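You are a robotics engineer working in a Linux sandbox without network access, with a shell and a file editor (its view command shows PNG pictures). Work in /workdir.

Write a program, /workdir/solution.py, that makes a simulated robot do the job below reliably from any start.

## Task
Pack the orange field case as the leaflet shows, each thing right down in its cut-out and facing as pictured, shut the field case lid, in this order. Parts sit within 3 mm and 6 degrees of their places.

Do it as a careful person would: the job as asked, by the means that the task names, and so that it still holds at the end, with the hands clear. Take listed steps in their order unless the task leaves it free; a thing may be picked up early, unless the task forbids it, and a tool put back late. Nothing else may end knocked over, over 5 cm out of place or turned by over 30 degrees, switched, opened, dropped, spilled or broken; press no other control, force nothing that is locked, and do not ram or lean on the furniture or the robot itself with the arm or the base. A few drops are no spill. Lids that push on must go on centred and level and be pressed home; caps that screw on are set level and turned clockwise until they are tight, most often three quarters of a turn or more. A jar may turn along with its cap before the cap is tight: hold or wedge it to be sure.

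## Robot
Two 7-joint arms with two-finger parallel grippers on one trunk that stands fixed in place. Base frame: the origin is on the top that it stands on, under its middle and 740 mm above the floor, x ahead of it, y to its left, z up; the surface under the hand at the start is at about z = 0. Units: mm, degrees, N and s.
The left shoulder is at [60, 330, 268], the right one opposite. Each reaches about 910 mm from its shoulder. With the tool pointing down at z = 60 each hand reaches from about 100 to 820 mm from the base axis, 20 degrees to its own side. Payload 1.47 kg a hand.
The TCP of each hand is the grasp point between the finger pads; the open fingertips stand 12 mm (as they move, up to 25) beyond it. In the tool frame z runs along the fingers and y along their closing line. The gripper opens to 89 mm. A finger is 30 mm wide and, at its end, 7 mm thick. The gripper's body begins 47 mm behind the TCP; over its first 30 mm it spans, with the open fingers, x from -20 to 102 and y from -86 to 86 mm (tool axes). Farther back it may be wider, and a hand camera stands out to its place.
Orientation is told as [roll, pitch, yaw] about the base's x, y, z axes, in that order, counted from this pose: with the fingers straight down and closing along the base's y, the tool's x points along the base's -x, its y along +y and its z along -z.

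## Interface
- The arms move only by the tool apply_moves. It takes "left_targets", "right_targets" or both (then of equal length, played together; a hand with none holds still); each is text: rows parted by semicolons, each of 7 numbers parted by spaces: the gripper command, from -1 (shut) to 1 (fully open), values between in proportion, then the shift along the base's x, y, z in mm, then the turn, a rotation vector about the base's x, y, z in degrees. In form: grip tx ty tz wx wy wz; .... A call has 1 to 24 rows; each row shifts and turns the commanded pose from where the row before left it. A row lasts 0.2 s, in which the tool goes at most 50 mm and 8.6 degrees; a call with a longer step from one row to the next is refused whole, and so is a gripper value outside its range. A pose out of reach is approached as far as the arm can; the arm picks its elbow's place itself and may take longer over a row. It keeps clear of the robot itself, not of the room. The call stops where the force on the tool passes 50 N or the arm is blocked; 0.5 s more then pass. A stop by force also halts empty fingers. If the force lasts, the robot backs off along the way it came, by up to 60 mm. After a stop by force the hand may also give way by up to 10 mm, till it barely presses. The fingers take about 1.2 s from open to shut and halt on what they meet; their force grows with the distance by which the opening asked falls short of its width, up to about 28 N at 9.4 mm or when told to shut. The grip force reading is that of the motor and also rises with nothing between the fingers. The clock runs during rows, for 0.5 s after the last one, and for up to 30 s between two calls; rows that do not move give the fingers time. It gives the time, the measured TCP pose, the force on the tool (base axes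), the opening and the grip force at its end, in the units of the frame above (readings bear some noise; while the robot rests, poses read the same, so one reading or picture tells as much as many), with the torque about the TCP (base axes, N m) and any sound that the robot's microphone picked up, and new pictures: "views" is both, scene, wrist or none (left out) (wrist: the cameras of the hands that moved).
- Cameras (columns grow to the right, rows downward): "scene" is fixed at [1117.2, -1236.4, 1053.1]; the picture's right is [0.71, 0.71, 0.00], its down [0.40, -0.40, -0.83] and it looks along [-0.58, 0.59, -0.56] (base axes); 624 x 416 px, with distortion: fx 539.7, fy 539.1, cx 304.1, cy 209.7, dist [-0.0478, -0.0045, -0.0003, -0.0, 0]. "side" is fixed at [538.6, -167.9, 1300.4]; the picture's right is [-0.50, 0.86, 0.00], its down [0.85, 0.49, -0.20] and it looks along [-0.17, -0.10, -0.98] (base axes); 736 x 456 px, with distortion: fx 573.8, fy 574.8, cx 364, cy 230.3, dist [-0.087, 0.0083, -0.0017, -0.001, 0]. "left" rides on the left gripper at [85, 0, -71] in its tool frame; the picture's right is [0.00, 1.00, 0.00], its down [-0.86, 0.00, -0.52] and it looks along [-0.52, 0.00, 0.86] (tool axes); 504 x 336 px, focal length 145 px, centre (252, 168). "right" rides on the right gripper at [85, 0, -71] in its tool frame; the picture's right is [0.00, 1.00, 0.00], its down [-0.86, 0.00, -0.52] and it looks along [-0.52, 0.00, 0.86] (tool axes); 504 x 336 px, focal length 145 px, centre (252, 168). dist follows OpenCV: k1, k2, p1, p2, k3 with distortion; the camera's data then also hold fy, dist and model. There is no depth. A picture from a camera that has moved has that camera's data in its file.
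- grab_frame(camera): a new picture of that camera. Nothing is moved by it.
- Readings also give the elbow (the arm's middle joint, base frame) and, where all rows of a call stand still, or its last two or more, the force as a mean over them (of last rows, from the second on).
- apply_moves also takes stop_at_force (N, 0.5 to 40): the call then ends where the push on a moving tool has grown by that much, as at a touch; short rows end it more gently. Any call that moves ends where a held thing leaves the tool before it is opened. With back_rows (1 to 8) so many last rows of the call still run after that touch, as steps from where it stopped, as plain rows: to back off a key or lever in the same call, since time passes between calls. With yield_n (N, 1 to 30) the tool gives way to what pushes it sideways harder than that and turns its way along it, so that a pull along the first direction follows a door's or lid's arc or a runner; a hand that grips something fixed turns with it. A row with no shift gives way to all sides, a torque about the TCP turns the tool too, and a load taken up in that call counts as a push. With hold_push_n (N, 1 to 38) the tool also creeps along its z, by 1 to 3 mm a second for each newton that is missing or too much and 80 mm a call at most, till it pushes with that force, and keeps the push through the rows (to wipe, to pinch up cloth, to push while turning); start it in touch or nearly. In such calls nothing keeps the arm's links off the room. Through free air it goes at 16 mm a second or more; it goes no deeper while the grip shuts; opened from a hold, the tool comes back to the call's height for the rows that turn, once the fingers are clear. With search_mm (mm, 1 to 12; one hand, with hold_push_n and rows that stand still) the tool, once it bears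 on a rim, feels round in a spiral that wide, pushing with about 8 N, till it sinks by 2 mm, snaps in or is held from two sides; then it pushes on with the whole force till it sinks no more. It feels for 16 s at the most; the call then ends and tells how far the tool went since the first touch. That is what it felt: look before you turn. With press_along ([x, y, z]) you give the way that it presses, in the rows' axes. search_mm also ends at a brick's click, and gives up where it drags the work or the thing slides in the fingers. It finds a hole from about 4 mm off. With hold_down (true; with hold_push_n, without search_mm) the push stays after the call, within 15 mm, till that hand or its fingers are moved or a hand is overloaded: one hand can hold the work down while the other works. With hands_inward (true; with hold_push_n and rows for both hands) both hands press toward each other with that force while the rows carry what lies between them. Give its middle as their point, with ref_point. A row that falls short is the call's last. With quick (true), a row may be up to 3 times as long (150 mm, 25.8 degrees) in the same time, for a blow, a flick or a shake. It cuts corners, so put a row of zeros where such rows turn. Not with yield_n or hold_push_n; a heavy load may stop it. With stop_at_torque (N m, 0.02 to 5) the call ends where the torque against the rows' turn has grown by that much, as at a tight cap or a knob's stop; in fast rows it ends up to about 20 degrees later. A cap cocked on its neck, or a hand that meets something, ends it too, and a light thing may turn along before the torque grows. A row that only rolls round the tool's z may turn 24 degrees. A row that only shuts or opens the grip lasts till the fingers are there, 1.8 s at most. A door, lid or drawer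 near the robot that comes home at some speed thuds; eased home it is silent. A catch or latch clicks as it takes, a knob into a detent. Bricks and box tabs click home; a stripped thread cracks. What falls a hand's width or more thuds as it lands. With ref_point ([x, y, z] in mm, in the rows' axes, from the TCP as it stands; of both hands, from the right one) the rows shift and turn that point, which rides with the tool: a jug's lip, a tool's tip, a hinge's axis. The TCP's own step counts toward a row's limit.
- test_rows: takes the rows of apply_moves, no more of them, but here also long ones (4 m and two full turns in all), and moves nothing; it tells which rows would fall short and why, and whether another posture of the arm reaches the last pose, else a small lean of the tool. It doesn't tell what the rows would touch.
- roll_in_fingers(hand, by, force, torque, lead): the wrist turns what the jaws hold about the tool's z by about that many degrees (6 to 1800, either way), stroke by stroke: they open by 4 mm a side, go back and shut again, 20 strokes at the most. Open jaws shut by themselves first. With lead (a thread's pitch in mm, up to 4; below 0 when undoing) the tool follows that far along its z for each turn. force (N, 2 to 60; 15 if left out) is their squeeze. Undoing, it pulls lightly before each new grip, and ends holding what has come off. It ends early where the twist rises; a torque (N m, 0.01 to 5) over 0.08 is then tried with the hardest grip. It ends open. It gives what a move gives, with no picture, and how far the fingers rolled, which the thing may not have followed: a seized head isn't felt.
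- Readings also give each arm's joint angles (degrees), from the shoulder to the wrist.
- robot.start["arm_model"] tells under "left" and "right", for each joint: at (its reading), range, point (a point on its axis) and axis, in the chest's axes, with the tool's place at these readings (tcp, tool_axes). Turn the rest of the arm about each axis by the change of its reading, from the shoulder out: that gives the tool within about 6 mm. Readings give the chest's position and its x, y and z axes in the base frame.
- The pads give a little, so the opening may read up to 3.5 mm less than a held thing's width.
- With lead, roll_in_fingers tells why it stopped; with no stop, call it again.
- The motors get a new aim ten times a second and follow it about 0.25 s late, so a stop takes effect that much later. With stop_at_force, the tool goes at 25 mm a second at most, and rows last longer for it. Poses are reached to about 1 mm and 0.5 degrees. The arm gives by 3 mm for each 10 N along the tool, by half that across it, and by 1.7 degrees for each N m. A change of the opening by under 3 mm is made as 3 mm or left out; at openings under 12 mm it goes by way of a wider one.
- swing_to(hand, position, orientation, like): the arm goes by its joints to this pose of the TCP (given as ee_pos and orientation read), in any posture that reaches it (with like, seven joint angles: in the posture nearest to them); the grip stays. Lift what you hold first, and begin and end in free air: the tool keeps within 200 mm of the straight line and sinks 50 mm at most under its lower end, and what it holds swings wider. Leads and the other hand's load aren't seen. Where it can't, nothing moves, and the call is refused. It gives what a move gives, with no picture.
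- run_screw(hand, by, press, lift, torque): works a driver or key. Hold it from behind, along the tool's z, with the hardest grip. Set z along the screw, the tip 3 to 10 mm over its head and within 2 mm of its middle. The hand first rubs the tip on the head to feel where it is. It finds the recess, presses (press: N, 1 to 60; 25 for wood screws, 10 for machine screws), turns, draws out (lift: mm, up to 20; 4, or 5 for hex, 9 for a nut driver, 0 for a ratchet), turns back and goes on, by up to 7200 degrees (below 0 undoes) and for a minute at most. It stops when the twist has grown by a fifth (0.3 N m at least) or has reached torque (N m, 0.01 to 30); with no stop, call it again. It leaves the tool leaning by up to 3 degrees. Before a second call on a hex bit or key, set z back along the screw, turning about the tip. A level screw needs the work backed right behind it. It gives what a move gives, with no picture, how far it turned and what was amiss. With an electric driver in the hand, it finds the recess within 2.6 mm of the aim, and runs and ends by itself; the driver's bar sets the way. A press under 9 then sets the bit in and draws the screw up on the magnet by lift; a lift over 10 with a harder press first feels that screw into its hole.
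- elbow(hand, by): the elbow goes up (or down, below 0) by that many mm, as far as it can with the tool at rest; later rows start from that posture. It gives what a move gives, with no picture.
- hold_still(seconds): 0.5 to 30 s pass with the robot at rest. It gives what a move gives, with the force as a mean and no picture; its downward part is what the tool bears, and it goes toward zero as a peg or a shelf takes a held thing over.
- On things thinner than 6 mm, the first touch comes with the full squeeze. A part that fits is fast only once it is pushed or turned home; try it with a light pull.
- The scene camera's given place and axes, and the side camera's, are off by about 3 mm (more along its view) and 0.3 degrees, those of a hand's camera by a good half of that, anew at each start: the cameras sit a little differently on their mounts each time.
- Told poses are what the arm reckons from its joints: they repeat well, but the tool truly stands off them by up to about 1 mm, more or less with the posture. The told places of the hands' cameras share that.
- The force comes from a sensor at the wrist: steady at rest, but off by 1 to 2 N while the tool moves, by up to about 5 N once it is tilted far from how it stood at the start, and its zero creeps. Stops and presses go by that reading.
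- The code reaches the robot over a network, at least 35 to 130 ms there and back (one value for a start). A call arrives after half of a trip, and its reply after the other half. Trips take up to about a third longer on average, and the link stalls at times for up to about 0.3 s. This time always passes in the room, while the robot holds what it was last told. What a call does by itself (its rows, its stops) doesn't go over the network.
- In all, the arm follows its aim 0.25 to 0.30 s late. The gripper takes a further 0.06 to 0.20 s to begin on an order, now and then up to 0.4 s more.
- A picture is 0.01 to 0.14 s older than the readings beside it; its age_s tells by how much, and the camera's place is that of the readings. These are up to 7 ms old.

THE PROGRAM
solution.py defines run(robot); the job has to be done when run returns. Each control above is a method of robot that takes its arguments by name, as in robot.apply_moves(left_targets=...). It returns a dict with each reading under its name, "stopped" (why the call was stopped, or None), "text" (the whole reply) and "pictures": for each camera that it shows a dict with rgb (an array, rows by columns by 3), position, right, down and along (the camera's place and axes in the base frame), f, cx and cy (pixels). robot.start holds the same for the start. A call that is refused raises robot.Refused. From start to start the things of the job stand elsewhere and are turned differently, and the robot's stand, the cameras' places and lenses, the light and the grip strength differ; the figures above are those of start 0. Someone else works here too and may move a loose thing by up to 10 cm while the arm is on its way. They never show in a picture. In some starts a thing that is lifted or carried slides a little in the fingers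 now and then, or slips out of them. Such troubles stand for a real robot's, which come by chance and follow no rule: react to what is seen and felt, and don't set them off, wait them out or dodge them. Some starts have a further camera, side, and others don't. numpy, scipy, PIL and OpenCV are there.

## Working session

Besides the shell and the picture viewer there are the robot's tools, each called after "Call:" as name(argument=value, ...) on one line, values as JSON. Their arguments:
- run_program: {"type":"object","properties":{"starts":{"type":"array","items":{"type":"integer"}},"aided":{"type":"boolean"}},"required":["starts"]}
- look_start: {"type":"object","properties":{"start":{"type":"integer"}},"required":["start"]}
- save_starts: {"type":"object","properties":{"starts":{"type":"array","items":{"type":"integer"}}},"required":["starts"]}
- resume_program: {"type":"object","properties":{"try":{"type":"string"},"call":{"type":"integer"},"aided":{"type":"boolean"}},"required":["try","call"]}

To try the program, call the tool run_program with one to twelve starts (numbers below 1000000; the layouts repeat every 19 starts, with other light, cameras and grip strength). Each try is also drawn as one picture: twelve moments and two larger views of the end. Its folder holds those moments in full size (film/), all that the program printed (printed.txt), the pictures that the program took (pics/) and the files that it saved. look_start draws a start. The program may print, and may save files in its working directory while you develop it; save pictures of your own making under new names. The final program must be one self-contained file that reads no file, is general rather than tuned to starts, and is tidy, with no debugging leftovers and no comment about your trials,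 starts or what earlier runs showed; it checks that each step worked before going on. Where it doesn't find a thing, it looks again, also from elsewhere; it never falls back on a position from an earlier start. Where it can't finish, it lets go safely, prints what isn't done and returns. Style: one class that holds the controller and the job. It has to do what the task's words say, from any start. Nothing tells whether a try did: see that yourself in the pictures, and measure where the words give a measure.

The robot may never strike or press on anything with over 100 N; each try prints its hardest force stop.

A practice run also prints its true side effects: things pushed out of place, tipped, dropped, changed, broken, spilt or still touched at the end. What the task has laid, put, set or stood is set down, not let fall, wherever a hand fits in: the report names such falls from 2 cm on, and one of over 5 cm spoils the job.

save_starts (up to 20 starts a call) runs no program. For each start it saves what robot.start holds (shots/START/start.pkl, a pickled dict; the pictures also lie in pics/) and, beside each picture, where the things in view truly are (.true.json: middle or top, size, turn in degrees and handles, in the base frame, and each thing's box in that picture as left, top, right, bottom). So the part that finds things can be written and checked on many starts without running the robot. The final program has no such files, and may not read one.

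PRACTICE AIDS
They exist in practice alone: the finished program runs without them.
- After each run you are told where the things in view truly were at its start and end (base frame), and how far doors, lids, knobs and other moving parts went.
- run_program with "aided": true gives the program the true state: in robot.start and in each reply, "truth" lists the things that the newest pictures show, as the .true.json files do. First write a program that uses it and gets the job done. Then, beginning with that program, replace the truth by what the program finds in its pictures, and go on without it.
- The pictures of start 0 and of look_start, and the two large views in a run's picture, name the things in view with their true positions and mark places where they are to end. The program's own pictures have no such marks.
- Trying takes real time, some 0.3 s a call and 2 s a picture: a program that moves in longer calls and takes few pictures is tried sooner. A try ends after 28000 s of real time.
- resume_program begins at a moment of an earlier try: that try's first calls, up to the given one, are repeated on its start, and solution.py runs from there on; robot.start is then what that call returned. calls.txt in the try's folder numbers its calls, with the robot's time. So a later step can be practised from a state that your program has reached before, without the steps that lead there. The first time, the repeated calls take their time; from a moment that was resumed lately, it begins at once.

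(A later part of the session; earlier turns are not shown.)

```bash
cd /workdir; cat src/2_models.py; cat src/3_see.py
```

```text
    # ---- What the things and the case look like

    def model(self, kind):
        size, walls, marks = THINGS[kind]
        model = Record(half=np.divide(size, 2), colour=marks[0][0], walls=walls, marks=marks, round=kind.endswith('pot'))
        border = outline(*size[:2], True, 8, 0)[0] if model.round else lattice([-1, 1], [-1, 1], [0]) * model.half
        model.corners = np.concatenate([border + (0, 0, side * model.half[2]) for side in (-1, 1)])
        self.add_skin(model)
        self.add_top(model)
        self.add_grasps(model)
        flips = [turn(0, 0, 0), turn(180, 0, 0)]
        model.lookalikes = [flip @ turn(0, 0, yaw) for flip in flips for yaw in (range(0, 180, 30) if model.round else (0, 180))]
        two_ways = kind == 'hub' or kind.endswith('box')
        model.equals = [turn(0, 0, yaw) for yaw in (range(0, 360, 15) if model.round else (0, 180) if two_ways else (0,))]
        lying = [(0, 90, 0)] if model.round else [(90, 0, 0), (-90, 0, 0), (0, 90, 0), (0, -90, 0)]
        model.rests = [turn(*vector) for vector in [(0, 0, 0)] + lying]
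        return model

    def add_skin(self, model):
        """Points all over the thing, with their normals, areas and colours."""
        size, parts = 2 * model.half, []
        step = np.sqrt(size @ np.roll(size, 1) / 300)
        for normal in np.r_[np.eye(3), -np.eye(3)]:
            counts = np.where(normal, 1, np.ceil(size / step / (.6 if normal[2] > 0 else 1))).astype(int)
            face = lattice(*[(np.arange(n) + .5) * 2 / n - 1 for n in counts]) + normal
            face += self.random.uniform(-.5, .5, face.shape) / counts * (normal == 0)
            area, outward = np.prod(np.where(normal, 1, size / counts)), np.tile(normal, (len(face), 1))
            if model.round and normal[2]:
                face, outward = (part[np.hypot(*face[:, :2].T) < 1] for part in (face, outward))
            elif model.round:
                outward = unit(face * (1, 1, 0))
                face[:, :2], area = outward[:, :2], area * np.pi / 4
            parts.append((face * model.half, outward, np.full(len(face), area)))
        model.points, model.normals, model.areas = (np.concatenate(part) for part in zip(*parts))
        model.points[:, 2] = np.minimum(model.points[:, 2], model.marks[0][3])
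        model.palette = list(dict.fromkeys(mark[0] for mark in model.marks))
        model.colours = np.zeros(len(model.points), int)
        known = model.normals[:, 2] <= 0
        for mark in model.marks:
            on_mark = (model.normals[:, 2] > 0) & self.covers(mark, model.points)
            known[on_mark], model.colours[on_mark], model.points[on_mark, 2] = True, model.palette.index(mark[0]), mark[3]
        model.areas *= known

    def add_top(self, model):
        """The outlines on the thing's top, and its pattern of light and dark marks."""
        parts = []
        for k, (colour, x, y, z, length, width, angle) in enumerate(model.marks):
            if colour != 'text':
                points, normals = outline(length, width, angle is None, 3, 2.5)
                pose = frame((x, y, z), turn(0, 0, angle or 0))
                parts.append((carry(pose, points), aim(pose, normals), np.full(len(points), min(k, 1))))
        model.edges = [np.concatenate(part) for part in zip(*parts)]
        xs, ys = (np.arange(-half, half + 1) for half in np.ceil(model.half[:2] * (.85 if model.round else 1)))
        model.face = lattice(xs, ys, [model.marks[-1][3]]).reshape(len(xs), len(ys), 3)
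        pattern = sum(self.covers(mark, model.face) * (-1. if mark[0] in ('black', 'red') else 1.) for mark in model.marks[1:])
        model.pattern = cv2.GaussianBlur(np.float32(pattern), (0, 0), 1)[3:-3, 3:-3]

    def add_grasps(self, model):
        """Tool poses in the thing's frame: square to a face or slanting over an edge, in the middle or near an end."""
        grasps, half = [], model.half
        for across in [1] if model.round else np.flatnonzero(half < 38):
            plane = np.delete(np.eye(3), across, 0)
            lengthwise = plane[(plane @ half).argmax()]
            for angle in np.add.outer((0, 90, 180, 270), (0, 20, 38, 52, 70)).ravel():
                out = np.round((np.cos(np.radians(angle)), np.sin(np.radians(angle))), 9) @ plane
                depth, reach = abs(out) @ half, lengthwise @ half - 18
                tip = np.sign(out) * np.maximum(13.5 - half, 0) if angle % 90 else out * (depth - np.clip(2 * depth - 23, 12, 18))
                for shift in (0, -reach, reach) if reach > 12 and abs(out @ lengthwise) < .9 else (0,):
                    for closing in np.outer((1, -1), np.eye(3)[across]):
                        tool = frame(tip + shift * lengthwise + out * fingertip(2 * half[across]), np.c_[np.cross(out, closing), closing, -out])
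                        if self.gaps(carry(tool, self.body_points()), [(np.eye(4), half)]).min() > 6:
                            grasps.append((tool, 2 * half[across], abs(shift) / 20 + (0, 0, 2)[across] + 2 * (half[across] > 30),
                                           out[2] == 1 and shift == 0 and half[across] < 30))
        model.grasps, model.widths, model.dislike, model.inserting = (np.array(part) for part in zip(*grasps))

    @staticmethod
    def covers(mark, points):
        _, x, y, _, length, width, angle = mark
        local = abs((points - (x, y, 0)) @ turn(0, 0, angle or 0))[..., :2] / (length / 2, width / 2)
        return np.linalg.norm(local, 2 if angle is None else np.inf, axis=-1) < 1

    def place(self, slot):
        """The pose of the thing that sits in this cut-out."""
        kind, x, y, yaw = LEAFLET[slot]
        return self.case @ frame((x, y, FLOOR + self.models[kind].half[2]), turn(0, 0, yaw))

    def case_edges(self):
        """The tray's inner rim and the rims of the cut-outs, each point with its cut-out's number or -1."""
        points, normals = outline(*TRAY, False, 5, 12)
        parts = [(points + (0, 0, RIM), normals, np.full(len(points), -1))]
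        for slot, (kind, x, y, yaw) in enumerate(LEAFLET):
            model = self.models[kind]
            points, normals = outline(*(2 * model.half[:2] + PLAY), model.round, 5, 4)
            pose = frame((x, y, FOAM), turn(0, 0, yaw))
            parts.append((carry(pose, points), aim(pose, normals), np.full(len(points), slot)))
        return [np.concatenate(part) for part in zip(*parts)]

    def case_solids(self):
        """Boxes (pose, half size) for the body, the handle and the hollow lid with its tab."""
        lid = self.case @ frame(HINGE, turn(0, -LID_OPEN, 0))
        body = [((0, 0, FOAM / 2), (105, 150, FOAM / 2)), ((117, 0, 24), (12, 56, 12))]
        tray = [((108, 0, 27.5), (105, 150, 4.5)), ((211, 0, 16), (2, 150, 16)), ((5, 0, 16), (2, 150, 16)),
                ((108, 148, 16), (105, 2, 16)), ((108, -148, 16), (105, 2, 16)), ((221, 0, 16), (8, 25, 4))]
        return [(base @ frame(middle), np.array(half, float)) for base, boxes in ((self.case, body), (lid, tray)) for middle, half in boxes]

    def room_solids(self):
        """The robot's bases and pole, the wall behind them, and the space in which the leaflet leans."""
        bases = [(frame((60, y, 130)), np.array((62., 62, 130))) for y in (-330, 330)]
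        return bases + [(frame((30, 0, 300)), np.array((45., 45, 300))), (self.board @ frame((-670, 0, 400)), np.array((100., 900, 400))),
                        (self.board @ frame((-330, -385, 90), turn(0, -29, 0)), np.array((83., 245, 170)))]

    def thing_solids(self, but=(), margin=0.):
        but = [*but, self.held and self.held.thing]
        return [(thing.pose, self.models[thing.kind].half + margin) for thing in self.things
                if thing.pose is not None and not any(thing is other for other in but)]

    # ---- Pictures

    def make_view(self, picture, tool, opening):
        left, _, right = np.linalg.svd(np.c_[picture['right'], picture['down'], picture['along']])
        view = Record(rgb=picture['rgb'].astype(np.float32), camera=frame(picture['position'], left @ right), tool=tool,
                      focal=picture['f'], centre=np.array([picture['cx'], picture['cy']]) - .5, opening=opening, shares=None, kind=None)
        self.mask_gripper(view)
        return view

    def mask_gripper(self, view):
        tip, half = fingertip(view.opening), view.opening / 2
        view.free = np.zeros(view.rgb.shape[:2], np.float32)
        view.free[2:round(view.centre[1] + .7 * view.focal), 2:-2] = 1
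        finger = np.r_[lattice([-16, 16], [half - .5, half + 9], [tip + 1, tip - 35]), lattice([-16, 16], [half + 20], [tip - 30]),
                       lattice([-17, 17], [half, half + 44], [-50])]
        for side in (-1, 1):
            hull = cv2.convexHull(self.project(view, carry(view.tool, finger * (1, side, 1))).astype(np.float32))
            cv2.fillConvexPoly(view.free, np.round(hull).astype(np.int32), 0)
        view.free = cv2.erode(view.free, np.ones((3, 3)))

    def eye(self, view):
        return (view.camera @ self.mount)[:3, 3]

    def project(self, view, points, mount=None):
        camera = view.camera @ (self.mount if mount is None else mount)
        local = (points - camera[:3, 3]) @ camera[:3, :3]
        pixels = view.centre + view.focal * local[..., :2] / np.maximum(local[..., 2:], 1e-3)
        return np.clip(pixels, 0, np.subtract(view.free.shape[::-1], 1))

    def visible(self, view, points, solids):
        """Which points the picture shows, past the gripper and the solids."""
        eye = self.eye(view)
        clear = sample(view.free, self.project(view, points)) > .99
        for pose, half in solids:
            start, way = (eye - pose[:3, 3]) @ pose[:3, :3], (points[clear] - eye) @ pose[:3, :3] + 1e-9
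            near, far = (-half * np.sign(way) - start) / way, (half * np.sign(way) - start) / way
            clear[clear] = np.maximum(near.max(-1), 0) > np.minimum(far.min(-1), 1)
        return clear

    def classify(self, view):
        """For each colour, the chance that a pixel is of it."""
        rgb = cv2.GaussianBlur(view.rgb, (0, 0), .6) / self.white / 255
        hue, saturation, value = np.moveaxis(cv2.cvtColor(rgb, cv2.COLOR_RGB2HSV), -1, 0)
        hue_noise, saturation_noise = 2.5 + .4 / (saturation * value + .005), .02 + .008 / (value + .02)

        def likelihood(middle, spread, pale, rich, dark, bright):
            misfit = (np.maximum(abs((hue - middle + 180) % 360 - 180) - spread, 0) / hue_noise) ** 2
            misfit += ((saturation - np.clip(saturation, pale, rich)) / saturation_noise) ** 2
            misfit += ((np.minimum(value, 1) - np.clip(value, dark, bright)) / .05) ** 2
            return (1 + misfit / 4) ** -3

        likelihoods = {name: np.max([likelihood(*shade) for shade in shades], 0) for name, shades in COLOURS.items()}
        total = sum(likelihoods.values()) + .1
        return {name: np.float16(np.minimum(part / total / .8, 1)) for name, part in likelihoods.items()}

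    def evidence(self, view, kind):
        """How much each pixel speaks for each colour of the thing, and last for its walls: one map below the other."""
        if view.kind != kind:
            view.shares = view.shares or self.classify(view)
            model = self.models[kind]
            body = walls = np.float32(view.shares[model.colour])
            if model.colour == 'white':
                walls = np.minimum(body + view.shares['grey'], 1)
                self.blank_floors(view, kind, [body, walls])
            text = cv2.morphologyEx(body, cv2.MORPH_CLOSE, np.ones((11, 11)))
            maps = [body] + [text if name == 'text' else np.maximum(view.shares[name], .85 * body) for name in model.palette[1:]]
            maps = 1.6 * np.float32(maps + [walls]) - .6
            maps[-1] *= np.where(maps[-1] > 0, .6 + .8 * model.walls, .05 + model.walls)
            view.kind, view.evidence = kind, np.concatenate(maps * view.free)
        return view.evidence

    def blank_floors(self, view, kind, images):
        """Takes the pale floors of the other things' cut-outs out of the reckoning."""
        floors = np.zeros(view.free.shape, np.uint8)
        for slot, (other, *_) in enumerate(LEAFLET):
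            if other != kind:
                half = self.models[other].half
                corners = carry(self.place(slot), lattice([-half[0], half[0]], [-half[1], half[1]], [FOAM - FLOOR - half[2]]))
                cv2.fillConvexPoly(floors, cv2.convexHull(np.int32(self.project(view, corners).round())), 1)
        for image in images:
            image[floors > 0] = np.minimum(image[floors > 0], .375)

    def edge_matches(self, view, image, points, normals, reach, signed=False):
        """The strongest edge across each outline point: its pixel, the way across it and its strength."""
        pixels = self.project(view, points)
        way = unit(self.project(view, points + normals[1]) - pixels)[:, ::-1] * (1, -1)
        way *= np.sign(((self.project(view, points + normals[0]) - pixels) * way).sum(1))[:, None]
        steps = np.arange(-reach - 1.5, reach + 1.6, .5)
        line, aside = pixels[:, None] + way[:, None] * steps[:, None], (way[:, ::-1] * (1, -1))[:, None]
        profile = sum(sample(image, line + k * aside, cv2.INTER_CUBIC) for k in (-1, 0, 1)) / 3
        slope = profile[:, 4:] - profile[:, :-4]
        slope = slope if signed else np.linalg.norm(slope, axis=-1)
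        before, here, after, steps = slope[:, :-2], slope[:, 1:-1], slope[:, 2:], steps[3:-3]
        crests = here * (here >= before) * (here >= after)
        best = np.arange(len(points)), (crests * np.exp(-.125 * (steps / reach) ** 2)).argmax(1)
        shift = .25 * (before - after)[best] / np.minimum((before - 2 * here + after)[best], -1e-6)
        return pixels + way * (steps[best[1]] + np.clip(shift, -.25, .25))[:, None], way, crests[best]

    # ---- Finding the case

    def spot_case(self, view):
        """Searches the picture for a grey tray with an orange rim; gives the score and the pose."""
        cell, reach = 3., np.arange(-62, 63)
        columns = np.arange(-700, 300, cell)
        ground = lattice(np.arange(60, 800, cell), columns, [FOAM]).reshape(-1, len(columns), 3)
        pixels = self.project(view, ground)
        rgb, free = sample(view.rgb, pixels), sample(view.free, pixels)
        red, green, _ = np.moveaxis(rgb + 4, -1, 0)
        orange = cv2.GaussianBlur(np.clip(3 * (red - green) / (red + green) - .45, 0, .5) * free, (0, 0), 1)
        grey = np.clip(1.5 - 5 * np.ptp(rgb, axis=-1) / (rgb.max(-1) + 60), 0, 1) * free
        best = -1, None
        for yaw in range(-44, 45, 2):
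            local = abs(lattice(reach, reach, [0]) @ turn(0, 0, yaw) * cell)[:, :2].reshape(len(reach), -1, 2)
            edge = (local - np.divide(TRAY, 2)).max(-1)
            ring, inside, outside = (np.float32(mask / mask.sum()) for mask in (abs(edge - 2.5) < 2.5, edge < -4, abs(edge - 15) < 6))
            score = sum(cv2.filter2D(image, -1, kernel, borderType=cv2.BORDER_CONSTANT)
< truncated lines 233-281 >
...  for view in views:
            view.shares = view.kind = None

    # ---- Finding the things

    def match(self, kind, poses, views, solids, thin=1, walls=1.):
        """How well the pictures bear out poses (groups by members): the evidence and the most that it could be."""
        model = self.models[kind]
        points, normals, areas, colours = (a[::thin] for a in (model.points, model.normals, model.areas, model.colours))
        upward = poses[:, 0, 2, :3] @ normals.T > .5
        areas, colours = areas * np.where(upward, 1, walls), np.where(upward, colours, len(model.palette))
        evidence, most = np.zeros((2,) + poses.shape[:2])
        for view in views:
            eyes = ((self.eye(view) - poses[..., :3, 3])[..., None, :] @ poses[..., :3, :3])[..., 0, :]
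            shown = (((eyes[:, :1] - points) * normals).sum(-1) > -15) & self.visible(view, carry(poses[:, 0], points), solids)
            used = shown.any(0)
            if used.any():
                facing = np.maximum(eyes @ normals[used].T - (points * normals)[used].sum(1), 0)
                squared = (eyes ** 2).sum(-1)[..., None] - 2 * eyes @ points[used].T + (points[used] ** 2).sum(1)
                weights = (shown * areas)[:, None, used] * facing / (squared * np.sqrt(squared))
                pixels = self.project(view, carry(poses, points[used]))
                pixels[..., 1] += colours[:, None, used] * len(view.free)
                evidence += (weights * sample(self.evidence(view, kind), pixels)).sum(-1)
                most += weights.sum(-1)
        return evidence, most

    def climb(self, kind, poses, views, solids, spread, rounds):
        """Improves the poses by random search, dropping the poorer ones round by round, and gives the best."""
        def varied(poses, changes):
            poses = moved(poses, changes)
            corners = carry(poses, self.models[kind].corners)
            sunk = (np.minimum(self.ground(corners), FLOOR) - corners[..., 2]).max(-1)
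            poses[..., 2, 3] += np.maximum(sunk - 1, 0) * (spread[2] > 0)
            return poses

        for k in range(rounds):
            members = int(np.clip(500 / len(poses), 20, 120))
            changes = self.random.normal(size=(len(poses), members, 6)) * np.multiply(spread, .75 ** k)
            changes[:, 0] = 0
            scores = self.match(kind, varied(poses[:, None], changes), views, solids, 3 if len(poses) > 5 else 1)[0]
            elite = np.argsort(-scores)[:, :members // 10]
            poses = varied(poses, np.take_along_axis(changes, elite[..., None], 1).mean(1))
            if k and len(poses) > 1:
                scores = self.match(kind, poses[:, None], views, solids)[0][:, 0]
                poses = poses[np.argsort(-scores)[:int(.6 * len(poses))]]
        return poses[0]

    def agreement(self, kind, pose, views, solids):
        """The share of the thing's visible skin that has the right colour, and that skin's mean area in a picture (mm2)."""
        evidence, most = (value.item() for value in self.match(kind, pose[None, None], views, solids, walls=0))
        nearness = sum(1 / ((self.eye(view) - pose[:3, 3]) ** 2).sum() for view in views)
        return (evidence / max(most, 1e-9) + .6) / 1.6, most / max(nearness, 1e-9)

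    def height(self, kind, pose):
        """From the thing's middle down to its lowest point."""
        model, up = self.models[kind], abs(pose[..., 2, :3])
        if model.round:
            return model.half[0] * np.hypot(up[..., 0], up[..., 1]) + model.half[2] * up[..., 2]
        return up @ model.half

    def ground(self, points, solids=()):
        """The height of what lies under each point: table, board, foam or one of the solids."""
        tops = (self.case, (105, 150)), (self.board, (140, 390))
        ground = np.select([(abs((points - pose[:3, 3]) @ pose[:3, :2]) < half).all(-1) for pose, half in tops], [FOAM, BOARD])
        for pose, half in solids:
            over = self.gaps(points * (1, 1, 0) + (0, 0, pose[2, 3]), [(pose, half)], 15.) < 12
            ground = np.maximum(ground, over * (pose[2, 3] + abs(pose[2, :3]) @ half))
        return ground

    def resting_poses(self, kind, place, solids=()):
        """Ways for a thing to rest at this place: on the ground and, if there is one, on a solid."""
        model = self.models[kind]
        poses = np.array([frame(place * (1, 1, 0), turn(0, 0, yaw) @ axes) for k, axes in enumerate(model.rests) if k in (0, 1, 3)
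                          for yaw in range(0, 360 // len(model.equals) if k == 0 else 180, 20)])
        poses[:, 2, 3] = self.height(kind, poses)
        return np.concatenate([raised(poses, level) for level in np.unique([self.ground(place), self.ground(place, solids)])])

    def supported(self, kind, pose):
        """Whether a thing in this pose would rest on something."""
        points = carry(pose, self.shell(kind))
        return (points[:, 2] - self.ground(points, [solid for solid in self.thing_solids() if solid[0][2, 3] < pose[2, 3] - 10])).min() < 8

    def seeds(self, kind, views, around, radius, under):
        """Yields the places where the thing's colour shows from all sides, the likeliest first."""
        model, cell = self.models[kind], 5.
        xs, ys = (np.arange(max(middle - radius, low), min(middle + radius, high), cell)
                  for middle, low, high in zip(around, self.board[:2, 3] - (230, 520), self.board[:2, 3] + (215, 520)))
        points = lattice(xs, ys, [15] if model.walls else np.unique(2 * model.half)).reshape(len(xs), len(ys), -1, 3)
        points[..., 2] += self.ground(points, under)
        votes, weights = np.zeros((2,) + points.shape[:-1], np.float32)
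        for view in views:
            image = cv2.morphologyEx(self.evidence(view, kind)[:len(view.free)], cv2.MORPH_CLOSE, np.ones((7, 7)))
            weight = self.visible(view, points, self.case_solids()[:3]) * 200 ** 2 / ((points - self.eye(view)) ** 2).sum(-1)
            votes += weight * (sample(image, self.project(view, points)) + .6)
            weights += weight
        near, wide = (cv2.GaussianBlur(votes / (weights + .4), (0, 0), sigma).reshape(votes.shape) for sigma in (1.4, 8))
        votes = near - wide * (0 if model.walls else 1.5)
        votes[(self.gaps(points, self.thing_solids()) < 6) | (self.gaps(points, self.room_solids()) < 12)] = 0
        while votes.max() > .2:
            place = points[np.unravel_index(votes.argmax(), votes.shape)]
            votes[np.linalg.norm(points[..., :2] - place[:2], axis=-1) < 25 + .3 * model.half[0]] = 0
            yield place

    def halo(self, kind, pose, views):
        """The share of the thing's colour in what lies around it."""
        corners, inside, around = carry(pose, lattice(*[(-half - 1, half + 1) for half in self.models[kind].half])), 0., 1e-9
        for view in views:
            hull = cv2.convexHull(np.float32(self.project(view, corners)))[:, 0]
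            border = np.concatenate([np.linspace(a, b, int(np.linalg.norm(b - a) / 2) + 1, False) for a, b in zip(hull, np.roll(hull, 1, 0))])
            pixels = np.clip(border + 3 * unit(border - hull.mean(0)), 0, np.subtract(view.free.shape[::-1], 1))
            inside += (sample(self.evidence(view, kind), pixels) > .1).sum()
            around += sample(view.free, pixels).sum()
        return inside / around

    def occluders(self, place, but=(), margin=2.):
        return [solid for solid in self.case_solids() + self.thing_solids(but, margin) if self.gaps(place, [solid]) < 130]

    def search(self, kind, views, around, radius, stacked=False):
        """The best pose for a thing of this kind that isn't known yet, or None; if asked, it may lie on other things."""
        model, best, under = self.models[kind], (20, None), self.thing_solids() if stacked else []
        self.dbg = []
        for _, seed in zip(range(8 if stacked else 5), self.seeds(kind, views, around, radius, under)):
            solids = self.occluders(seed, margin=4)
            near = sorted((view for view in views if self.visible(view, seed[None], self.case_solids())[0]),
                          key=lambda view: np.linalg.norm(self.eye(view) - seed))[:4]
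            pose = self.climb(kind, self.resting_poses(kind, seed, under), near, solids, (.3 * model.half[0] + 3,) * 2 + (3, 4, 4, 9), 10)
            share, area = self.agreement(kind, pose, near, solids)
            share -= 1.5 * self.halo(kind, pose, near) if model.colour == 'white' else 0
            self.dbg.append((kind, seed, share, area, pose))
            if (share - .55) * area > best[0] and self.supported(kind, pose):
                best = (share - .55) * area, pose
                if share > .72 and model.colour != 'white' and not stacked:
                    break
        return best[1]

    def mark_score(self, kind, pose, views, solids):
        """Above zero if the marks show where the pose has them, below if they are missing, zero if that side isn't seen."""
        model, score = self.models[kind], 0.
        face, pattern = carry(pose, model.face), model.pattern - model.pattern.mean()
        for view in views:
            slant = unit(self.eye(view) - face.mean((0, 1))) @ pose[:3, 2]
            if slant > .25 and self.visible(view, face[3:-3:3, 3:-3:3], solids).mean() > .75:
                patch = np.log(sample(view.rgb, self.project(view, face)).min(-1) + 10)
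                likeness = cv2.matchTemplate(patch, pattern, cv2.TM_CCOEFF_NORMED)
                contrast = cv2.matchTemplate(patch, pattern, cv2.TM_CCORR) / (pattern ** 2).sum()
                score += min(2 * slant - .3, 1) * (np.minimum(likeness, contrast / .3).max() - .4)
        return score

    def fit_top(self, kind, pose, views, solids, freedom, pivot=None):
        """Fits the outlines on the thing's top, changing the pose in its own frame, or the pivot's, as freely as told.

        Gives the pose and the share of the outlines that fit."""
        local, normals, marked = self.models[kind].edges
        pivot = pose if pivot is None else pivot

        def misfits(x):
            changed = about(pivot, x[:6] * freedom) @ pose
            rows = [((self.project(view, carry(changed, local[used])) - seen) * way).sum(1) + x[6 + marked[used]]
                    for view, (used, seen, way, _) in zip(views, matches)]
            return np.concatenate(rows + [x[:6] * .3, x[6:] * 2])

        for reach in (2.5, 1.5):
            points, out, matches = carry(pose, local), aim(pose, normals), []
            for view in views:
                seen, way, strength = self.edge_matches(view, view.rgb, points, (out, np.cross(out, pose[:3, 2])), reach)
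                shown = self.visible(view, points, solids) & (unit(self.eye(view) - points) @ pose[:3, 2] > .3)
                used = shown & (strength > 25)
                matches.append((used, seen[used], way[used], shown.sum()))
            fit = least_squares(misfits, np.zeros(8), loss='soft_l1', f_scale=reach / 8, max_nfev=15)
            pose = about(pivot, fit.x[:6] * freedom) @ pose
        self.dbg_fit = fit, matches
        return pose, (abs(fit.fun[:-8]) < .7).sum() / max(sum(match[3] for match in matches), 12)

    def levelled(self, kind, pose):
        """The same pose resting flat on the table, the board, the foam or a cut-out's floor; None if it leans."""
        model, up = self.models[kind], pose[2, :3]
        axis = unit(up * (1, 1, 0)) if model.round and abs(up[2]) < .7 else np.eye(3)[abs(up).argmax()] * np.sign(up)
        lean = np.cross(pose[:3, :3] @ axis, (0, 0, 1))
        flat = moved(pose, [0, 0, 0, *np.degrees(np.arcsin(np.linalg.norm(lean))) * unit(lean)])
        ground, around = self.ground(pose[:3, 3]), self.ground(carry(flat, 1.2 * model.corners)).max()
        levels = np.array([FLOOR, FOAM] if ground == FOAM else [ground]) + self.height(kind, flat)
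        flat[2, 3] = levels[abs(levels - pose[2, 3]).argmin()]
        change, may_lean = difference(flat, pose), ground == FOAM or around > ground
        return flat if abs(change[2]) < 4.5 and np.linalg.norm(change[3:]) < ((4.5, 10)[model.round] if may_lean else 15) else None

    def fit_flat(self, kind, pose, views, solids):
        """Fits a pose that keeps its height and its lean."""
        pose = self.climb(kind, pose[None], views, solids, (1.5, 1.5, 0, 0, 0, 2.5), 6)
        return self.fit_top(kind, pose, views, solids, (3, 3, 0, 0, 0, 3))[0] if pose[2, 2] > .9 else pose

    def measure(self, thing, views):
        """Settles the thing's pose from near pictures; tells whether it is there and whether the way it faces is certain."""
        kind, model, solids = thing.kind, self.models[thing.kind], self.occluders(thing.pose[:3, 3], [thing])
        pose = thing.pose
        for _ in range(3):
            guesses = np.r_[[pose] * 4, self.resting_poses(kind, pose[:3, 3], self.thing_solids([thing]))]
            pose = self.climb(kind, guesses, views, solids, (4, 4, 3, 5, 5, 7), 12)
            if np.linalg.norm((pose - guesses[0])[:3, 3]) < 5:
                break
        poses = [pose @ frame((0, 0, (model.marks[-1][3] - model.half[2]) * (axes[2, 2] < 0)), axes) for axes in model.lookalikes]
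        scores = [self.mark_score(kind, pose, views, solids) for pose in poses]
        pose = poses[np.argmax(scores)]
        rivals = [score for other, score in zip(poses, scores)
                  if other[:3, 2] @ pose[:3, 2] < 0 or (pose[2, 2] > .7 and not self.same_way(kind, pose, other, 60))]
        pose = self.climb(kind, pose[None], views, solids, (1.5, 1.5, 1.5, 2.5, 2.5, 2.5), 6)
        if pose[2, 2] > .7 and not model.round:
            pose = self.fit_top(kind, pose, views, solids, 3)[0]
        self.dbg_free = pose
        flat = self.levelled(kind, pose)
        if flat is not None:
            pose = self.fit_flat(kind, flat, views, solids)
        share, area = self.agreement(kind, pose, views, solids)
        self.dbg = share, area, max(scores) - max(rivals), flat is not None, max(scores)
        if share < .55 or area < 100 or not self.supported(kind, pose):
            return False, False
        thing.pose = pose
        return True, max(scores) - max(rivals) > .2 and (max(scores) > .1 or model.colour != 'white')

    def same_way(self, kind, pose, other, degrees):
        return any(np.linalg.norm(difference(pose @ frame(axes=axes), other)[3:]) < degrees for axes in self.models[kind].equals)

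    @staticmethod
    def gaps(points, solids, most=150.):
        """The distance from each point to the nearest solid, below zero inside one."""
        gap = np.full(points.shape[:-1], most)
        for pose, half in solids:
            near = (abs(points - pose[:3, 3]) < abs(pose[:3, :3]) @ half + most).all(-1)
            beyond = abs((points[near] - pose[:3, 3]) @ pose[:3, :3]) - half
            gap[near] = np.minimum(gap[near], np.linalg.norm(np.maximum(beyond, 0), axis=-1) + np.minimum(beyond.max(-1), 0))
        return gap
```

```bash
cd /workdir; sed -n 112,170p src/3_see.py; cat src/4_move.py
```

```text
        for yaw in range(-44, 45, 2):
            local = abs(lattice(reach, reach, [0]) @ turn(0, 0, yaw) * cell)[:, :2].reshape(len(reach), -1, 2)
            edge = (local - np.divide(TRAY, 2)).max(-1)
            ring, inside, outside = (np.float32(mask / mask.sum()) for mask in (abs(edge - 2.5) < 2.5, edge < -4, abs(edge - 15) < 6))
            score = sum(cv2.filter2D(image, -1, kernel, borderType=cv2.BORDER_CONSTANT)
                        for image, kernel in ((3 * orange, ring - inside), (grey, inside - outside)))
            score[ground[..., 0] < 200] = 0
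            index = np.unravel_index(score.argmax(), score.shape)
            if score[index] > best[0]:
                best = score[index], frame((*ground[index][:2], 0), turn(0, 0, yaw))
        return best

    def rim_matches(self, view, reach):
        local, normals, slots = self.case_edges()
        points, out = carry(self.case, local), aim(self.case, normals)
        directions, tray = (out, np.cross(out, (0, 0, 1))), slots < 0
        orange = self.edge_matches(view, view.rgb[..., 0] - .5 * view.rgb[..., 1], points, directions, reach, True)
        bright = self.edge_matches(view, view.rgb.mean(-1), points, directions, reach, True)
        seen, way = np.where(tray[:, None], orange[0], bright[0]), orange[1]
        wall, breadth = (((self.project(view, points + step) - self.project(view, points)) * way).sum(1)
                         for step in ((0, 0, FLOOR - FOAM), 5 * out))
        solids = self.thing_solids(margin=3) + self.case_solids()[2:]
        if self.held:
            solids.append((view.tool @ self.held.pose, self.models[self.held.thing.kind].half + 5))
        shown = self.visible(view, points + (0, 0, .5), solids) & (breadth > 1.2)
        usable = np.where(tray, orange[2] > 15, (bright[2] > 7) & (wall < -3.5) & (reach < 3.5)) & shown
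        return local[usable], seen[usable], way[usable], tray[usable], shown[tray].sum()

    def fit_case(self, views, reaches, calibrate=False):
        """Fits the case to its rims, and with it the camera's mount if asked; gives the share of the tray's rim that fits."""
        def misfits(x):
            case = self.case @ nudge([x[0], x[1], 0, 0, 0, x[2]])
            mount = self.mount @ nudge(x[5:11]) if calibrate else self.mount
            shifts = x[11:].reshape(-1, 3) if calibrate else np.zeros(len(views))
            rows = [((self.project(view, carry(case, local) + shift, mount) - seen) * way).sum(1) + np.where(tray, x[3], x[4])
                    for view, shift, (local, seen, way, tray, _) in zip(views, shifts, matches)]
            return np.concatenate(rows + [x[:3] * .01, x[3:5] * 2, x[5:11] * .05, x[11:] * 1.5])

        for reach in reaches:
            matches = [self.rim_matches(view, reach) for view in views]
            fit = least_squares(misfits, np.zeros(11 + 3 * len(views) if calibrate else 5), loss='soft_l1', f_scale=reach / 8, max_nfev=15)
            self.case = self.case @ nudge([*fit.x[:2], 0, 0, 0, fit.x[2]])
            if calibrate:
                self.mount = self.mount @ nudge(fit.x[5:11])
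        tray = np.concatenate([match[3] for match in matches])
        return (abs(fit.fun[:len(tray)][tray]) < .5).sum() / max(sum(match[4] for match in matches), 20)

    def balance_white(self, views):
        """Takes the grey floor of the drone's cut-out for white."""
        floor = carry(self.place(0), lattice(np.linspace(-40, 40, 9), np.linspace(-20, 8, 5), [-19]))
        rgb = np.concatenate([sample(view.rgb, self.project(view, floor))[self.visible(view, floor, [])] for view in views])
        rgb = rgb[rgb[:, 1] >= np.median(rgb[:, 1])] + 1
        self.white = np.clip(np.median(rgb / rgb[:, 1:2], 0), .85, 1.15).astype(np.float32)
        for view in views:
            view.shares = view.kind = None

    # ---- Finding the things

    def match(self, kind, poses, views, solids, thin=1, walls=1.):
    # ---- The arms and the room that they need

    def pose(self, hand='right'):
        return tool_pose(self.now[hand + '_ee_pos'], self.now[hand + '_orientation'])

    def forward(self, hand, joints):
        """For rows of joint angles: the tool's poses, and a point on each joint's axis with its direction."""
        arm, points, axes = self.arms[hand], [], []
        pose = np.tile(frame(self.now['chest position'], np.transpose(self.now['chest axes'])), (len(joints), 1, 1))
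        for point, axis, angles in zip(np.array(arm['point']), unit(np.array(arm['axis'])), (joints - arm['at']).T):
            points.append(pose[:, :3, :3] @ point + pose[:, :3, 3])
            axes.append(pose[:, :3, :3] @ axis)
            link = nudge(np.outer(angles, np.r_[0, 0, 0, axis]))
            link[:, :3, 3] = point - link[:, :3, :3] @ point
            pose = pose @ link
        return pose @ frame(arm['tcp'], np.transpose(arm['tool_axes'])), np.stack(points, 1), np.stack(axes, 1)

    def inverse(self, hand, poses):
        """Joint angles, the points on the joints' axes, and which poses are within easy reach.

        The elbow is up; the third joint does much of the turning outward, which keeps the shoulder off the lid."""
        side, free = 1 if hand == 'right' else -1, [0, 1, 3, 4, 5, 6]
        wrist = drawn_back(poses, 250)[:, :3, 3] - self.arms[hand]['point'][0]
        bearing, yaw = np.degrees(np.arctan2(wrist[:, 1], wrist[:, 0])), np.degrees(np.arctan2(-poses[:, 0, 1], poses[:, 1, 1]))
        joints = np.tile([0., 0, 0, 120, 0, 60, 0], (len(poses), 1))
        joints[:, 2] = .6 * np.minimum(side * bearing - 15, 0)
        joints[:, 0], joints[:, 6] = side * bearing - joints[:, 2], side * ((bearing - yaw) % 360 - 180)
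        links, open_ = np.zeros((len(poses), 7, 3)), np.arange(len(poses))
        for _ in range(20):
            if len(open_):
                reached, links[open_], axes = self.forward(hand, joints[open_])
                twist = Rotation.from_matrix(poses[open_, :3, :3] @ reached[:, :3, :3].transpose(0, 2, 1)).as_rotvec()
                error = np.c_[poses[open_, :3, 3] - reached[:, :3, 3], 200 * twist]
                rows = np.concatenate([np.cross(axes, reached[:, None, :3, 3] - links[open_]), 200 * axes], 2)[:, free]
                step = np.degrees(np.linalg.solve(rows @ rows.transpose(0, 2, 1) + 25 * np.eye(6), rows @ error[..., None]))[..., 0]
                joints[np.ix_(open_, free)] += step * np.minimum(1, 25 / (abs(step).max(1, keepdims=True) + 1e-9))
                open_ = open_[abs(error).max(1) > 1]
        easy = ((joints > (-150, -100, -90, 22, -110, 10, -150)) & (joints < (150, 100, 90, 183, 110, 160, 150))).all(1)
        easy[open_] = False
        return joints, links, easy

    @staticmethod
    def body_points():
        """Points on the gripper's body and its camera, in the tool's frame."""
        across = [-52, -26, 0, 26, 52]
        camera = [(x, y, z) for x, z in ((50, -85), (70, -78), (86, -69), (102, -60), (115, -83), (90, -100)) for y in (-17, 0, 17)]
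        return np.r_[lattice([-27, 0, 27], across, [-47, -65]), lattice([-35, 0, 35], across, [-85, -115, -145]),
                     lattice([-62, -48], [-16, 0, 16], [-80, -102, -125]), camera]

    def hand_points(self, opening):
        tip, half = fingertip(opening), opening / 2
        span, back = (np.interp(opening, [0, 31, 62, 89], values) for values in ([52, 66, 79, 86], [42, 44, 54, 66]))
        profile = [(half + out, tip - behind) for out, behind in ((0, 0), (7, 0), (8, 6), (13, 12), (14, 20), (18, 30), (25, 40), (33, 52))]
        profile += [(span, -back), (span - 10, -back - 25)]
        return np.r_[[(x, side * y, z) for y, z in profile for side in (-1, 1) for x in (-15, -5, 5, 15)], self.body_points()]

    def obstacles(self, hand, but=()):
        other = self.pose('left' if hand == 'right' else 'right')
        fixed = [(self.board @ frame((0, 0, BOARD / 2)), np.array((140, 390, BOARD / 2))), (other @ frame((30, 0, -140)), np.array((90., 90, 160)))]
        rims = [(self.case @ frame((x, y, RIM - 2)), np.array(half)) for x, y, half in
                ((0, -148, (105., 2, 2)), (0, 148, (105., 2, 2)), (103, 0, (2., 150, 2)))]
        return fixed + rims + self.room_solids() + self.case_solids() + self.thing_solids(but)

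    def clearance(self, hand, poses, points, solids):
        """For each tool pose the least gap of the arm and of these points on the tool, -1 out of reach; and the joint angles."""
        joints, gap = np.zeros((len(poses), 7)), np.full(len(poses), -1.)
        for chunk in np.array_split(np.arange(len(poses)), len(poses) // 1000 + 1):
            world = carry(poses[chunk], points)
            gap[chunk] = np.minimum(self.gaps(world, solids, 25.), world[..., 2]).min(1)
        clear = gap > -3
        joints[clear], links, easy = self.inverse(hand, poses[clear])
        share = np.linspace(0, 1, 8)[:, None]
        arm = np.concatenate([links[:, 3:4] * share + links[:, 5:6] * (1 - share), carry(poses[clear], lattice([0], [0], range(-250, -160, 25)))], 1)
        arm_gap = np.minimum(self.gaps(arm, solids, 80.), arm[..., 2]) - np.where(np.arange(arm.shape[1]) < 8, 55, 46)
        upper_arm = np.linspace(links[:, 1], links[:, 3], 13, axis=1)[:, 2:]
        arm_gap = np.c_[arm_gap, 3 * (self.gaps(upper_arm, self.case_solids()[2:], 60.) - 47)]
        gap[clear] = np.where(easy, np.minimum(gap[clear], arm_gap.min(1, initial=25)), -9)
        return gap, joints

    def between(self, hand, start, end, step):
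        """Poses from start to end, about a step apart; the wrist turns the way that its joint allows."""
        ends = []
        for pose in (start, end):
            wrist = drawn_back(pose, 250)[:3, 3] - self.arms[hand]['point'][0]
            angles, bearing = tool_angles(pose), np.degrees(np.arctan2(wrist[1], wrist[0]))
            ends.append(np.r_[pose[:3, 3], angles[:2], bearing + (angles[2] - bearing) % 360])
        change = ends[1] - ends[0]
        count = int(max(np.linalg.norm(change[:3]), 6 * np.linalg.norm(change[3:])) / step) + 1
        return [tool_pose(row[:3], row[3:]) for row in np.linspace(*ends, count + 1)[1:]]

    def route(self, hand, start, goal, points, solids):
        """The corners of a clear way for the tool, as low and as direct as may be, or None."""
        middle = self.case[0, 3]
        for height in (0, 100, 130, 170, 230, 330):
            for lane in (0, middle + 30, middle + 90):
                corners = [start] + [moved(end, [max(lane - end[0, 3], 0), 0, max(height - end[2, 3], 0), 0, 0, 0]) for end in (start, goal)] + [goal]
                path = np.array([start] + [pose for a, b in zip(corners, corners[1:]) for pose in self.between(hand, a, b, 10)])
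                gap, joints = self.clearance(hand, path, points, solids)
                along = np.arange(len(path))
                wanted = np.minimum(np.minimum(gap[0] + along, gap[-1] + along[::-1]) - 3, 9)
                if gap[-1] > 0 and (gap > wanted).all() and abs(np.diff(joints[gap > -3], axis=0)).max(initial=0) < 20:
                    return corners
        return None

    # ---- Moving

    def send(self, hand, rows, **options):
        """Plays rows of a shift and a turn; tells whether they ran to their end."""
        rows = [' '.join('%.3f' % value for value in (self.opening[hand] / 44.5 - 1, *row)) for row in rows]
        for first in range(0, len(rows), 24):
            reply = self.robot.apply_moves(**{hand + '_targets': ';'.join(rows[first:first + 24])}, **options)
            self.now.update(reply, heard=reply.get('heard'))
            if self.held and self.now[self.held.hand + '_gripper_width'] < self.held.width - 8 or 'left the tool' in str(reply['stopped']):
                self.lose_hold()
            if reply['stopped']:
                return False
        return True

    def path(self, hand, corners, step):
        """Poses from where the tool is through the corners, with a pause at each."""
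        path = [self.pose(hand)]
        for corner in corners:
            path += self.between(hand, path[-1], corner, step) + [corner] * (corner is not corners[-1])
        return path[1:]

    def play(self, hand, path, **options):
        return self.send(hand, [difference(b, a) for a, b in zip([self.pose(hand)] + path, path)], **options)

    def follow(self, hand, corners, step=42., **options):
        return self.play(hand, self.path(hand, corners, step), **options)

    def feel_to(self, hand, goal, force=6., step=4.):
        """Goes slowly toward the goal; tells whether it got there without a touch."""
        return self.follow(hand, [goal], step, stop_at_force=force)

    def settle(self, hand, goal):
        for _ in range(5):
            error = difference(goal, self.pose(hand))
            if abs(error).max() < .25 or not self.follow(hand, [goal], 5, stop_at_force=6):
                break

    def grip(self, hand, opening):
        self.opening[hand] = min(opening, 89)
        self.send(hand, [np.zeros(6)])

    def tool_points(self, hand):
        """Points on the hand and on what it holds."""
        if self.held and self.held.hand == hand:
            return self.loaded_points(self.held.thing.kind, self.held.width, self.held.pose)
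        return self.hand_points(self.now[hand + '_gripper_width'])

    def loaded_points(self, kind, width, pose):
        """Points on a hand and on the thing in it, with room for the thing to slide."""
        shell = carry(pose, self.shell(kind))
        return np.r_[self.hand_points(width), shell, shell + (0, 0, 8)]

    def shell(self, kind):
        return lattice(*[np.linspace(-half, half, int(half / 10) + 2) for half in self.models[kind].half])

    def try_travel(self, hand, goal):
        corners = self.route(hand, self.pose(hand), goal, self.tool_points(hand), self.obstacles(hand))
        if corners is None:
            return False
        path = self.path(hand, [b for a, b in zip(corners, corners[1:]) if not np.allclose(a, b)], 38.)
        for first in range(0, len(path), 8):
            if not self.play(hand, path[first:first + 8]):
                raise Setback('the way was blocked')
            self.straighten(hand)
        return True

    def travel(self, hand, goal):
        if not self.try_travel(hand, goal):
            raise Setback('there is no clear way')

    def swing(self, hand, goal):
        """Goes to a pose in free air by the joints."""
        like = self.inverse(hand, goal[None])[0][0]
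        self.now.update(self.robot.swing_to(hand=hand, position=goal[:3, 3].tolist(), orientation=tool_angles(goal).tolist(), like=like.tolist()))

    def straighten(self, hand):
        """Brings the elbow back if it has wandered from where the plans have it."""
        pose = self.pose(hand)
        if abs(self.now[hand + '_joint angles'][2] - self.inverse(hand, pose[None])[0][0, 2]) > 10:
            self.swing(hand, pose)

    def park(self, hand):
        self.travel(hand, tool_pose(PARKED[hand]))
```

```bash
cd /workdir; cat src/5_look.py src/6_plan.py
```

```text
    # ---- Looking

    def look(self):
        reply = self.robot.grab_frame(camera='right')
        self.now.update(reply)
        return self.make_view(reply['pictures']['right'], self.pose(), self.now['right_gripper_width'])

    def look_wide(self):
        """A picture with the fingers out of the way."""
        if self.opening['right'] < 89:
            self.grip('right', 89)
        return self.look()

    def try_look(self, pose):
        """A picture from this pose, in a list that is empty if the hand can't get there."""
        room = self.clearance('right', pose[None], self.hand_points(89), self.obstacles('right'))[0][0]
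        return [self.look_wide()] if room > 3 and self.try_travel('right', pose) else []

    def look_from(self, base, places):
        return [view for x, y, height, yaw in places for view in self.try_look(base @ tool_pose((x, y, height), (0, 0, yaw)))]

    def look_at(self, place, side):
        """A near picture of the place, as much from that side as the arm can."""
        spots = np.r_[lattice([65], [-125, -65, 0, 65, 125], [0]), lattice([10, -45], [0], [0])]
        poses = np.array([tool_pose((*place[:2], place[2] + height), (0, 0, yaw)) @ frame(-spot)
                          for height in (80, 120, 170) for yaw in range(45, 316, 45) for spot in spots])
        gap, joints = self.clearance('right', poses, self.hand_points(89), self.obstacles('right'))
        eyes = carry(poses, [(85, 0, -71)])[:, 0]
        sight = np.linspace(eyes, np.broadcast_to(place + (0, 0, 20), eyes.shape), 30)
        hidden = (self.gaps(sight, self.case_solids(), 10.) < 3).any(0)
        cost = (np.linalg.norm(unit(eyes - place) - unit(np.asarray(side, float)), axis=1) + np.linalg.norm(eyes - place, axis=1) / 250
                + abs(joints[:, 6]) / 400 + hidden)
        for k in np.flatnonzero(gap > 15)[np.argsort(cost[gap > 15])][:8]:
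            views = self.try_look(poses[k])
            if views:
                return views
        return []

    def find_case(self):
        """Finds the case from above, then measures it and the camera's mount from nearer; gives the near pictures."""
        before = self.case
        for shift in ((0, 0, 0), (-60, 120, 0), (40, -120, 0)):
            self.swing('right', tool_pose(np.add(PARKED['right'], shift)))
            view = self.look_wide()
            score, case = self.spot_case(view)
            if score > .7:
                self.case = case
                self.fit_case([view], (4, 2))
                self.board = self.case if before is None else self.board
                views = self.look_from(self.case, CASE_VIEWS)
                if self.fit_case([view] + views, (10, 5, 3, 2, 1.5), calibrate=True) > .5:
                    return views
        raise Setback('the open case is not to be seen')

    def check_case(self, view):
        """Follows the case if it has been shifted a little; tells whether it is there."""
        before = self.case
        for reaches in ((2.5, 1.5), (12, 6, 3, 2, 1.5)):
            share = self.fit_case([view], reaches)
            self.log_case(share, before)
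            if share > .4:
                return True
            self.case = before
        return False

    def loose(self):
        return [thing for thing in self.things if thing.slot is None and not (self.held and self.held.thing is thing)]

    def update_things(self, views, around=None, radius=700., stacked=False):
        """Searches for the loose things that are missing or aren't where they were."""
        for thing in sorted(self.loose(), key=lambda thing: not self.models[thing.kind].walls):
            before = thing.pose
            if before is not None:
                if around is not None and np.linalg.norm(before[:2, 3] - around) > radius:
                    continue
                share, area = self.agreement(thing.kind, before, views, self.occluders(before[:3, 3], [thing]))
                if share > .45 or area < self.models[thing.kind].half[:2].prod():
                    continue
            thing.pose = None
            found = self.search(thing.kind, views, self.board[:2, 3] if around is None else around, radius + 120, stacked)
            thing.pose, thing.tried = before if found is None else found, []

    def survey(self, views=()):
        """Searches the table, from other sides too and on top of the other things if one is missing."""
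        for height, yaw, stacked in ((170, 180, False), (190, 130, True), (150, 230, True)):
            views = list(views)[-9:] + self.look_from(self.board, [(x, y, height, yaw) for x, y in TABLE_VIEWS])
            self.update_things(views, stacked=stacked)
            if all(thing.pose is not None for thing in self.loose()):
                return

    def inspect(self, thing):
        """Measures the thing from near by, searching for it anew if it isn't there."""
        for attempt in range(5):
            if thing.pose is None or attempt == 2:
                thing.pose = None
                self.survey()
            if thing.pose is None:
                break
            place, views, there = thing.pose[:3, 3], [], False
            level = thing.pose[:3, 2] * (1, 1, 0)
            sides = [(0, .5, 1), (0, -.5, 1)] if np.linalg.norm(level) < .7 else np.outer((1, -1), unit(level)) + (0, 0, 1)
            for side in [*sides, (1, 0, 1), (-1, 0, 1)]:
                views += self.look_at(place, side)
                if len(views) > 1:
                    there, certain = self.measure(thing, views)
                    if certain or not there:
                        break
            there = there and (certain or attempt > 2 or self.models[thing.kind].colour != 'white')
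            if not there:
                thing.pose = None
            self.update_things(views, place[:2], 140.)
            if there:
                return
        raise Setback('the %s is not to be found' % thing.kind)

    # ---- Planning

    def grasp_costs(self, thing, hand, poses, allowed=True, approach=APPROACHES[0], ways=()):
        """How awkward each grasp is with the thing at each of the poses; infinite where it can't be made.

        The ways are changes of the tool's pose that have to be clear as well."""
        model, solids, (spare, lean) = self.models[thing.kind], self.obstacles(hand, [thing]), approach
        tools = poses[:, None] @ model.grasps
        allowed = allowed & (abs(tools[..., 2, 1]) < (.2 if model.round else .6)) & (tools[..., 2, 2] < -.55) & (abs(lean[3]) * model.widths < 700)
        tools = tools @ at_pads(lean)
        costs = np.full(tools.shape[:2], np.inf)
        for width in np.unique(model.widths):
            chosen, points = allowed & (model.widths == width), self.hand_points(width + spare)
            gap, joints = self.clearance(hand, tools[chosen], points, solids)
            for way in ways:
                clear = gap > .5
                gap[clear] = np.minimum(gap[clear], self.clearance(hand, way(tools[chosen][clear]), points, solids)[0])
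            awkward = 6 / (abs(gap) + 1) + 4 * (1 + tools[chosen][:, 2, 2]) + (joints[:, 6] / 130) ** 6
            awkward += 30 / (abs(joints[:, 3]) + 1) + 40 / (abs(joints[:, 5]) + 1) + (joints[:, 4] / 70) ** 4
            costs[chosen] = np.where(gap > .5, awkward, np.inf)
        return costs + model.dislike + 6 * (hand == 'left')

    def taking_costs(self, thing, hand, poses):
        """The costs of picking the thing up, by approach, pose and grasp; what has failed before costs more."""
        ways = [lambda tools, move=move, distance=distance: move(tools, distance) for move in (drawn_back, raised) for distance in (20, 45)]
        costs = np.array([self.grasp_costs(thing, hand, poses, True, approach, ways) + 2.5 * bool(k) + abs(approach[1][3]) / 6
                          for k, approach in enumerate(APPROACHES)])
        for other, tool in thing.tried:
            tools = np.array([poses[:, None] @ self.models[thing.kind].grasps @ at_pads(lean) for _, lean in APPROACHES])
            costs += 8 * (np.linalg.norm((tools - tool)[..., :3, :] * (20, 20, 20, 1), axis=(3, 4)) < 6) * (other == hand)
        return costs

    def free_places(self, thing):
        """Poses in which the thing may be set down for a new grasp, and how awkward each is."""
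        model, solids, poses = self.models[thing.kind], self.thing_solids([thing]) + self.case_solids()[:1], []
        for side in (-1, 1):
            for ys, count in (([230, 280, 330], 2), ([470], 1)):
                spots = carry(self.board, lattice([-75, -25, 25, 75], side * np.array(ys), [25]))
                worth = self.gaps(spots, solids, 100.) - np.abs(np.linalg.norm(spots[:, :2] - (60, -330), axis=1) - 430) / 20
                for _ in range(count):
                    spot = spots[worth.argmax()]
                    worth[np.linalg.norm(spots - spot, axis=1) < 80] = -99
                    poses += [frame(spot, turn(0, 0, yaw) @ axes) for axes in model.rests for yaw in range(0, 360, 45)]
        poses = np.array(poses)
        ground = self.ground(poses[:, :3, 3])
        poses[:, 2, 3] = ground + self.height(thing.kind, poses)
        room = self.gaps(carry(poses, self.shell(thing.kind)), solids).min(1)
        awkward = 40 / np.maximum(room, 1) + np.linalg.norm(poses[:, :2, 3] - thing.pose[:2, 3], axis=1) / 400
        return poses[room > 10], (awkward + 3 * (poses[:, 2, 2] < .7) + (ground == 0))[room > 10]

    def plan(self, thing, slot=None, away_from=None):
        """The first move on the cheapest way to the cut-out, or else to a free place away from a point; None if there is none."""
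        model, pose = self.models[thing.kind], thing.pose
        if model.round and abs(pose[2, 2]) < .9:
            pose = pose @ frame(axes=turn(0, 0, np.degrees(np.arctan2(pose[2, 1], pose[2, 0]))))
        starts = np.array([pose @ frame(axes=axes) for axes in model.equals])
        goals = np.array([self.place(slot) @ frame(axes=axes) for axes in model.equals[::6]] if slot is not None else []).reshape(-1, 4, 4)
        ends = self.grasp_costs(thing, 'right', goals, model.inserting, APPROACHES[1], [lambda tools: raised(tools, 45)])
        take = self.taking_costs(thing, 'right', starts)
        step = self.first_move(thing, 'right', starts, take[:2], goals, ends, 24.)
        if step:
            step.slot = slot
            return step
        places, awkward = self.free_places(thing)
        holds = self.grasp_costs(thing, 'right', places)
        if slot is None:
            onward = awkward + np.where(np.linalg.norm(places[:, :2, 3] - away_from[:2], axis=1) < 170, np.inf, 20 * (places[:, 2, 2] < .7))
        else:
            to_go = finish = ends.min(0)
            for _ in range(4):
                onward = (holds + to_go).min(1) + awkward + 10
                to_go = np.minimum(finish, (holds + onward[:, None]).min(0, initial=np.inf))
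        return (self.first_move(thing, 'right', starts, take, places, holds + onward[:, None])
                or self.first_move(thing, 'left', starts, self.taking_costs(thing, 'left', starts), places,
                                   self.grasp_costs(thing, 'left', places) + onward[:, None]))

    def first_move(self, thing, hand, starts, take, goals, ends, limit=np.inf):
        """The cheapest pair of a grasp and a place to let go that has a clear way between them.

        A thing taken with a leaning hand may or may not turn with the pads, so half of the lean is reckoned with."""
        model, solids = self.models[thing.kind], self.obstacles(hand, [thing])
        total = take.min((0, 1)) + ends
        for _ in range(30):
            if not total.min(initial=np.inf) < limit:
                return None
            goal, k = np.unravel_index(total.argmin(), total.shape)
            approach, start = np.unravel_index(take[..., k].argmin(), take.shape[:2])
            (spare, lean), width = APPROACHES[approach], model.widths[k]
            grasp = model.grasps[k] @ at_pads(lean * (0, 0, 1, .5, 0, 0))
            tool, release = starts[start] @ model.grasps[k] @ at_pads(lean), goals[goal] @ grasp
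            way_out = np.array([drawn_back(release, 20), drawn_back(release, 45)])
            if (self.clearance(hand, way_out, self.hand_points(width + 6), solids)[0].min() > 0
                    and self.route(hand, raised(tool, 45), raised(release, 45), self.loaded_points(thing.kind, width, np.linalg.inv(grasp)), solids)):
                return Record(thing=thing, hand=hand, start=starts[start], grasp=grasp, tool=tool, width=width, spare=spare,
                              roll=lean[3], goal=goals[goal], slot=None)
            total[:, k] += 1.5
            total[goal] += .5
            total[goal, k] = np.inf
        return None

    def make_room(self, thing):
        """A move that takes a neighbour out of the thing's way."""
        others = [other for other in self.loose() if other is not thing and other.pose is not None]
        gaps = [self.gaps(carry(thing.pose, self.shell(thing.kind)), [(other.pose, self.models[other.kind].half)]).min() for other in others]
        for gap, other in sorted(zip(gaps, others), key=lambda pair: pair[0]):
            if gap < 130:
                self.inspect(other)
                step = self.plan(other, away_from=thing.pose[:3, 3])
                if step:
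                    return step
        raise Setback('the %s can not be grasped' % thing.kind)
```

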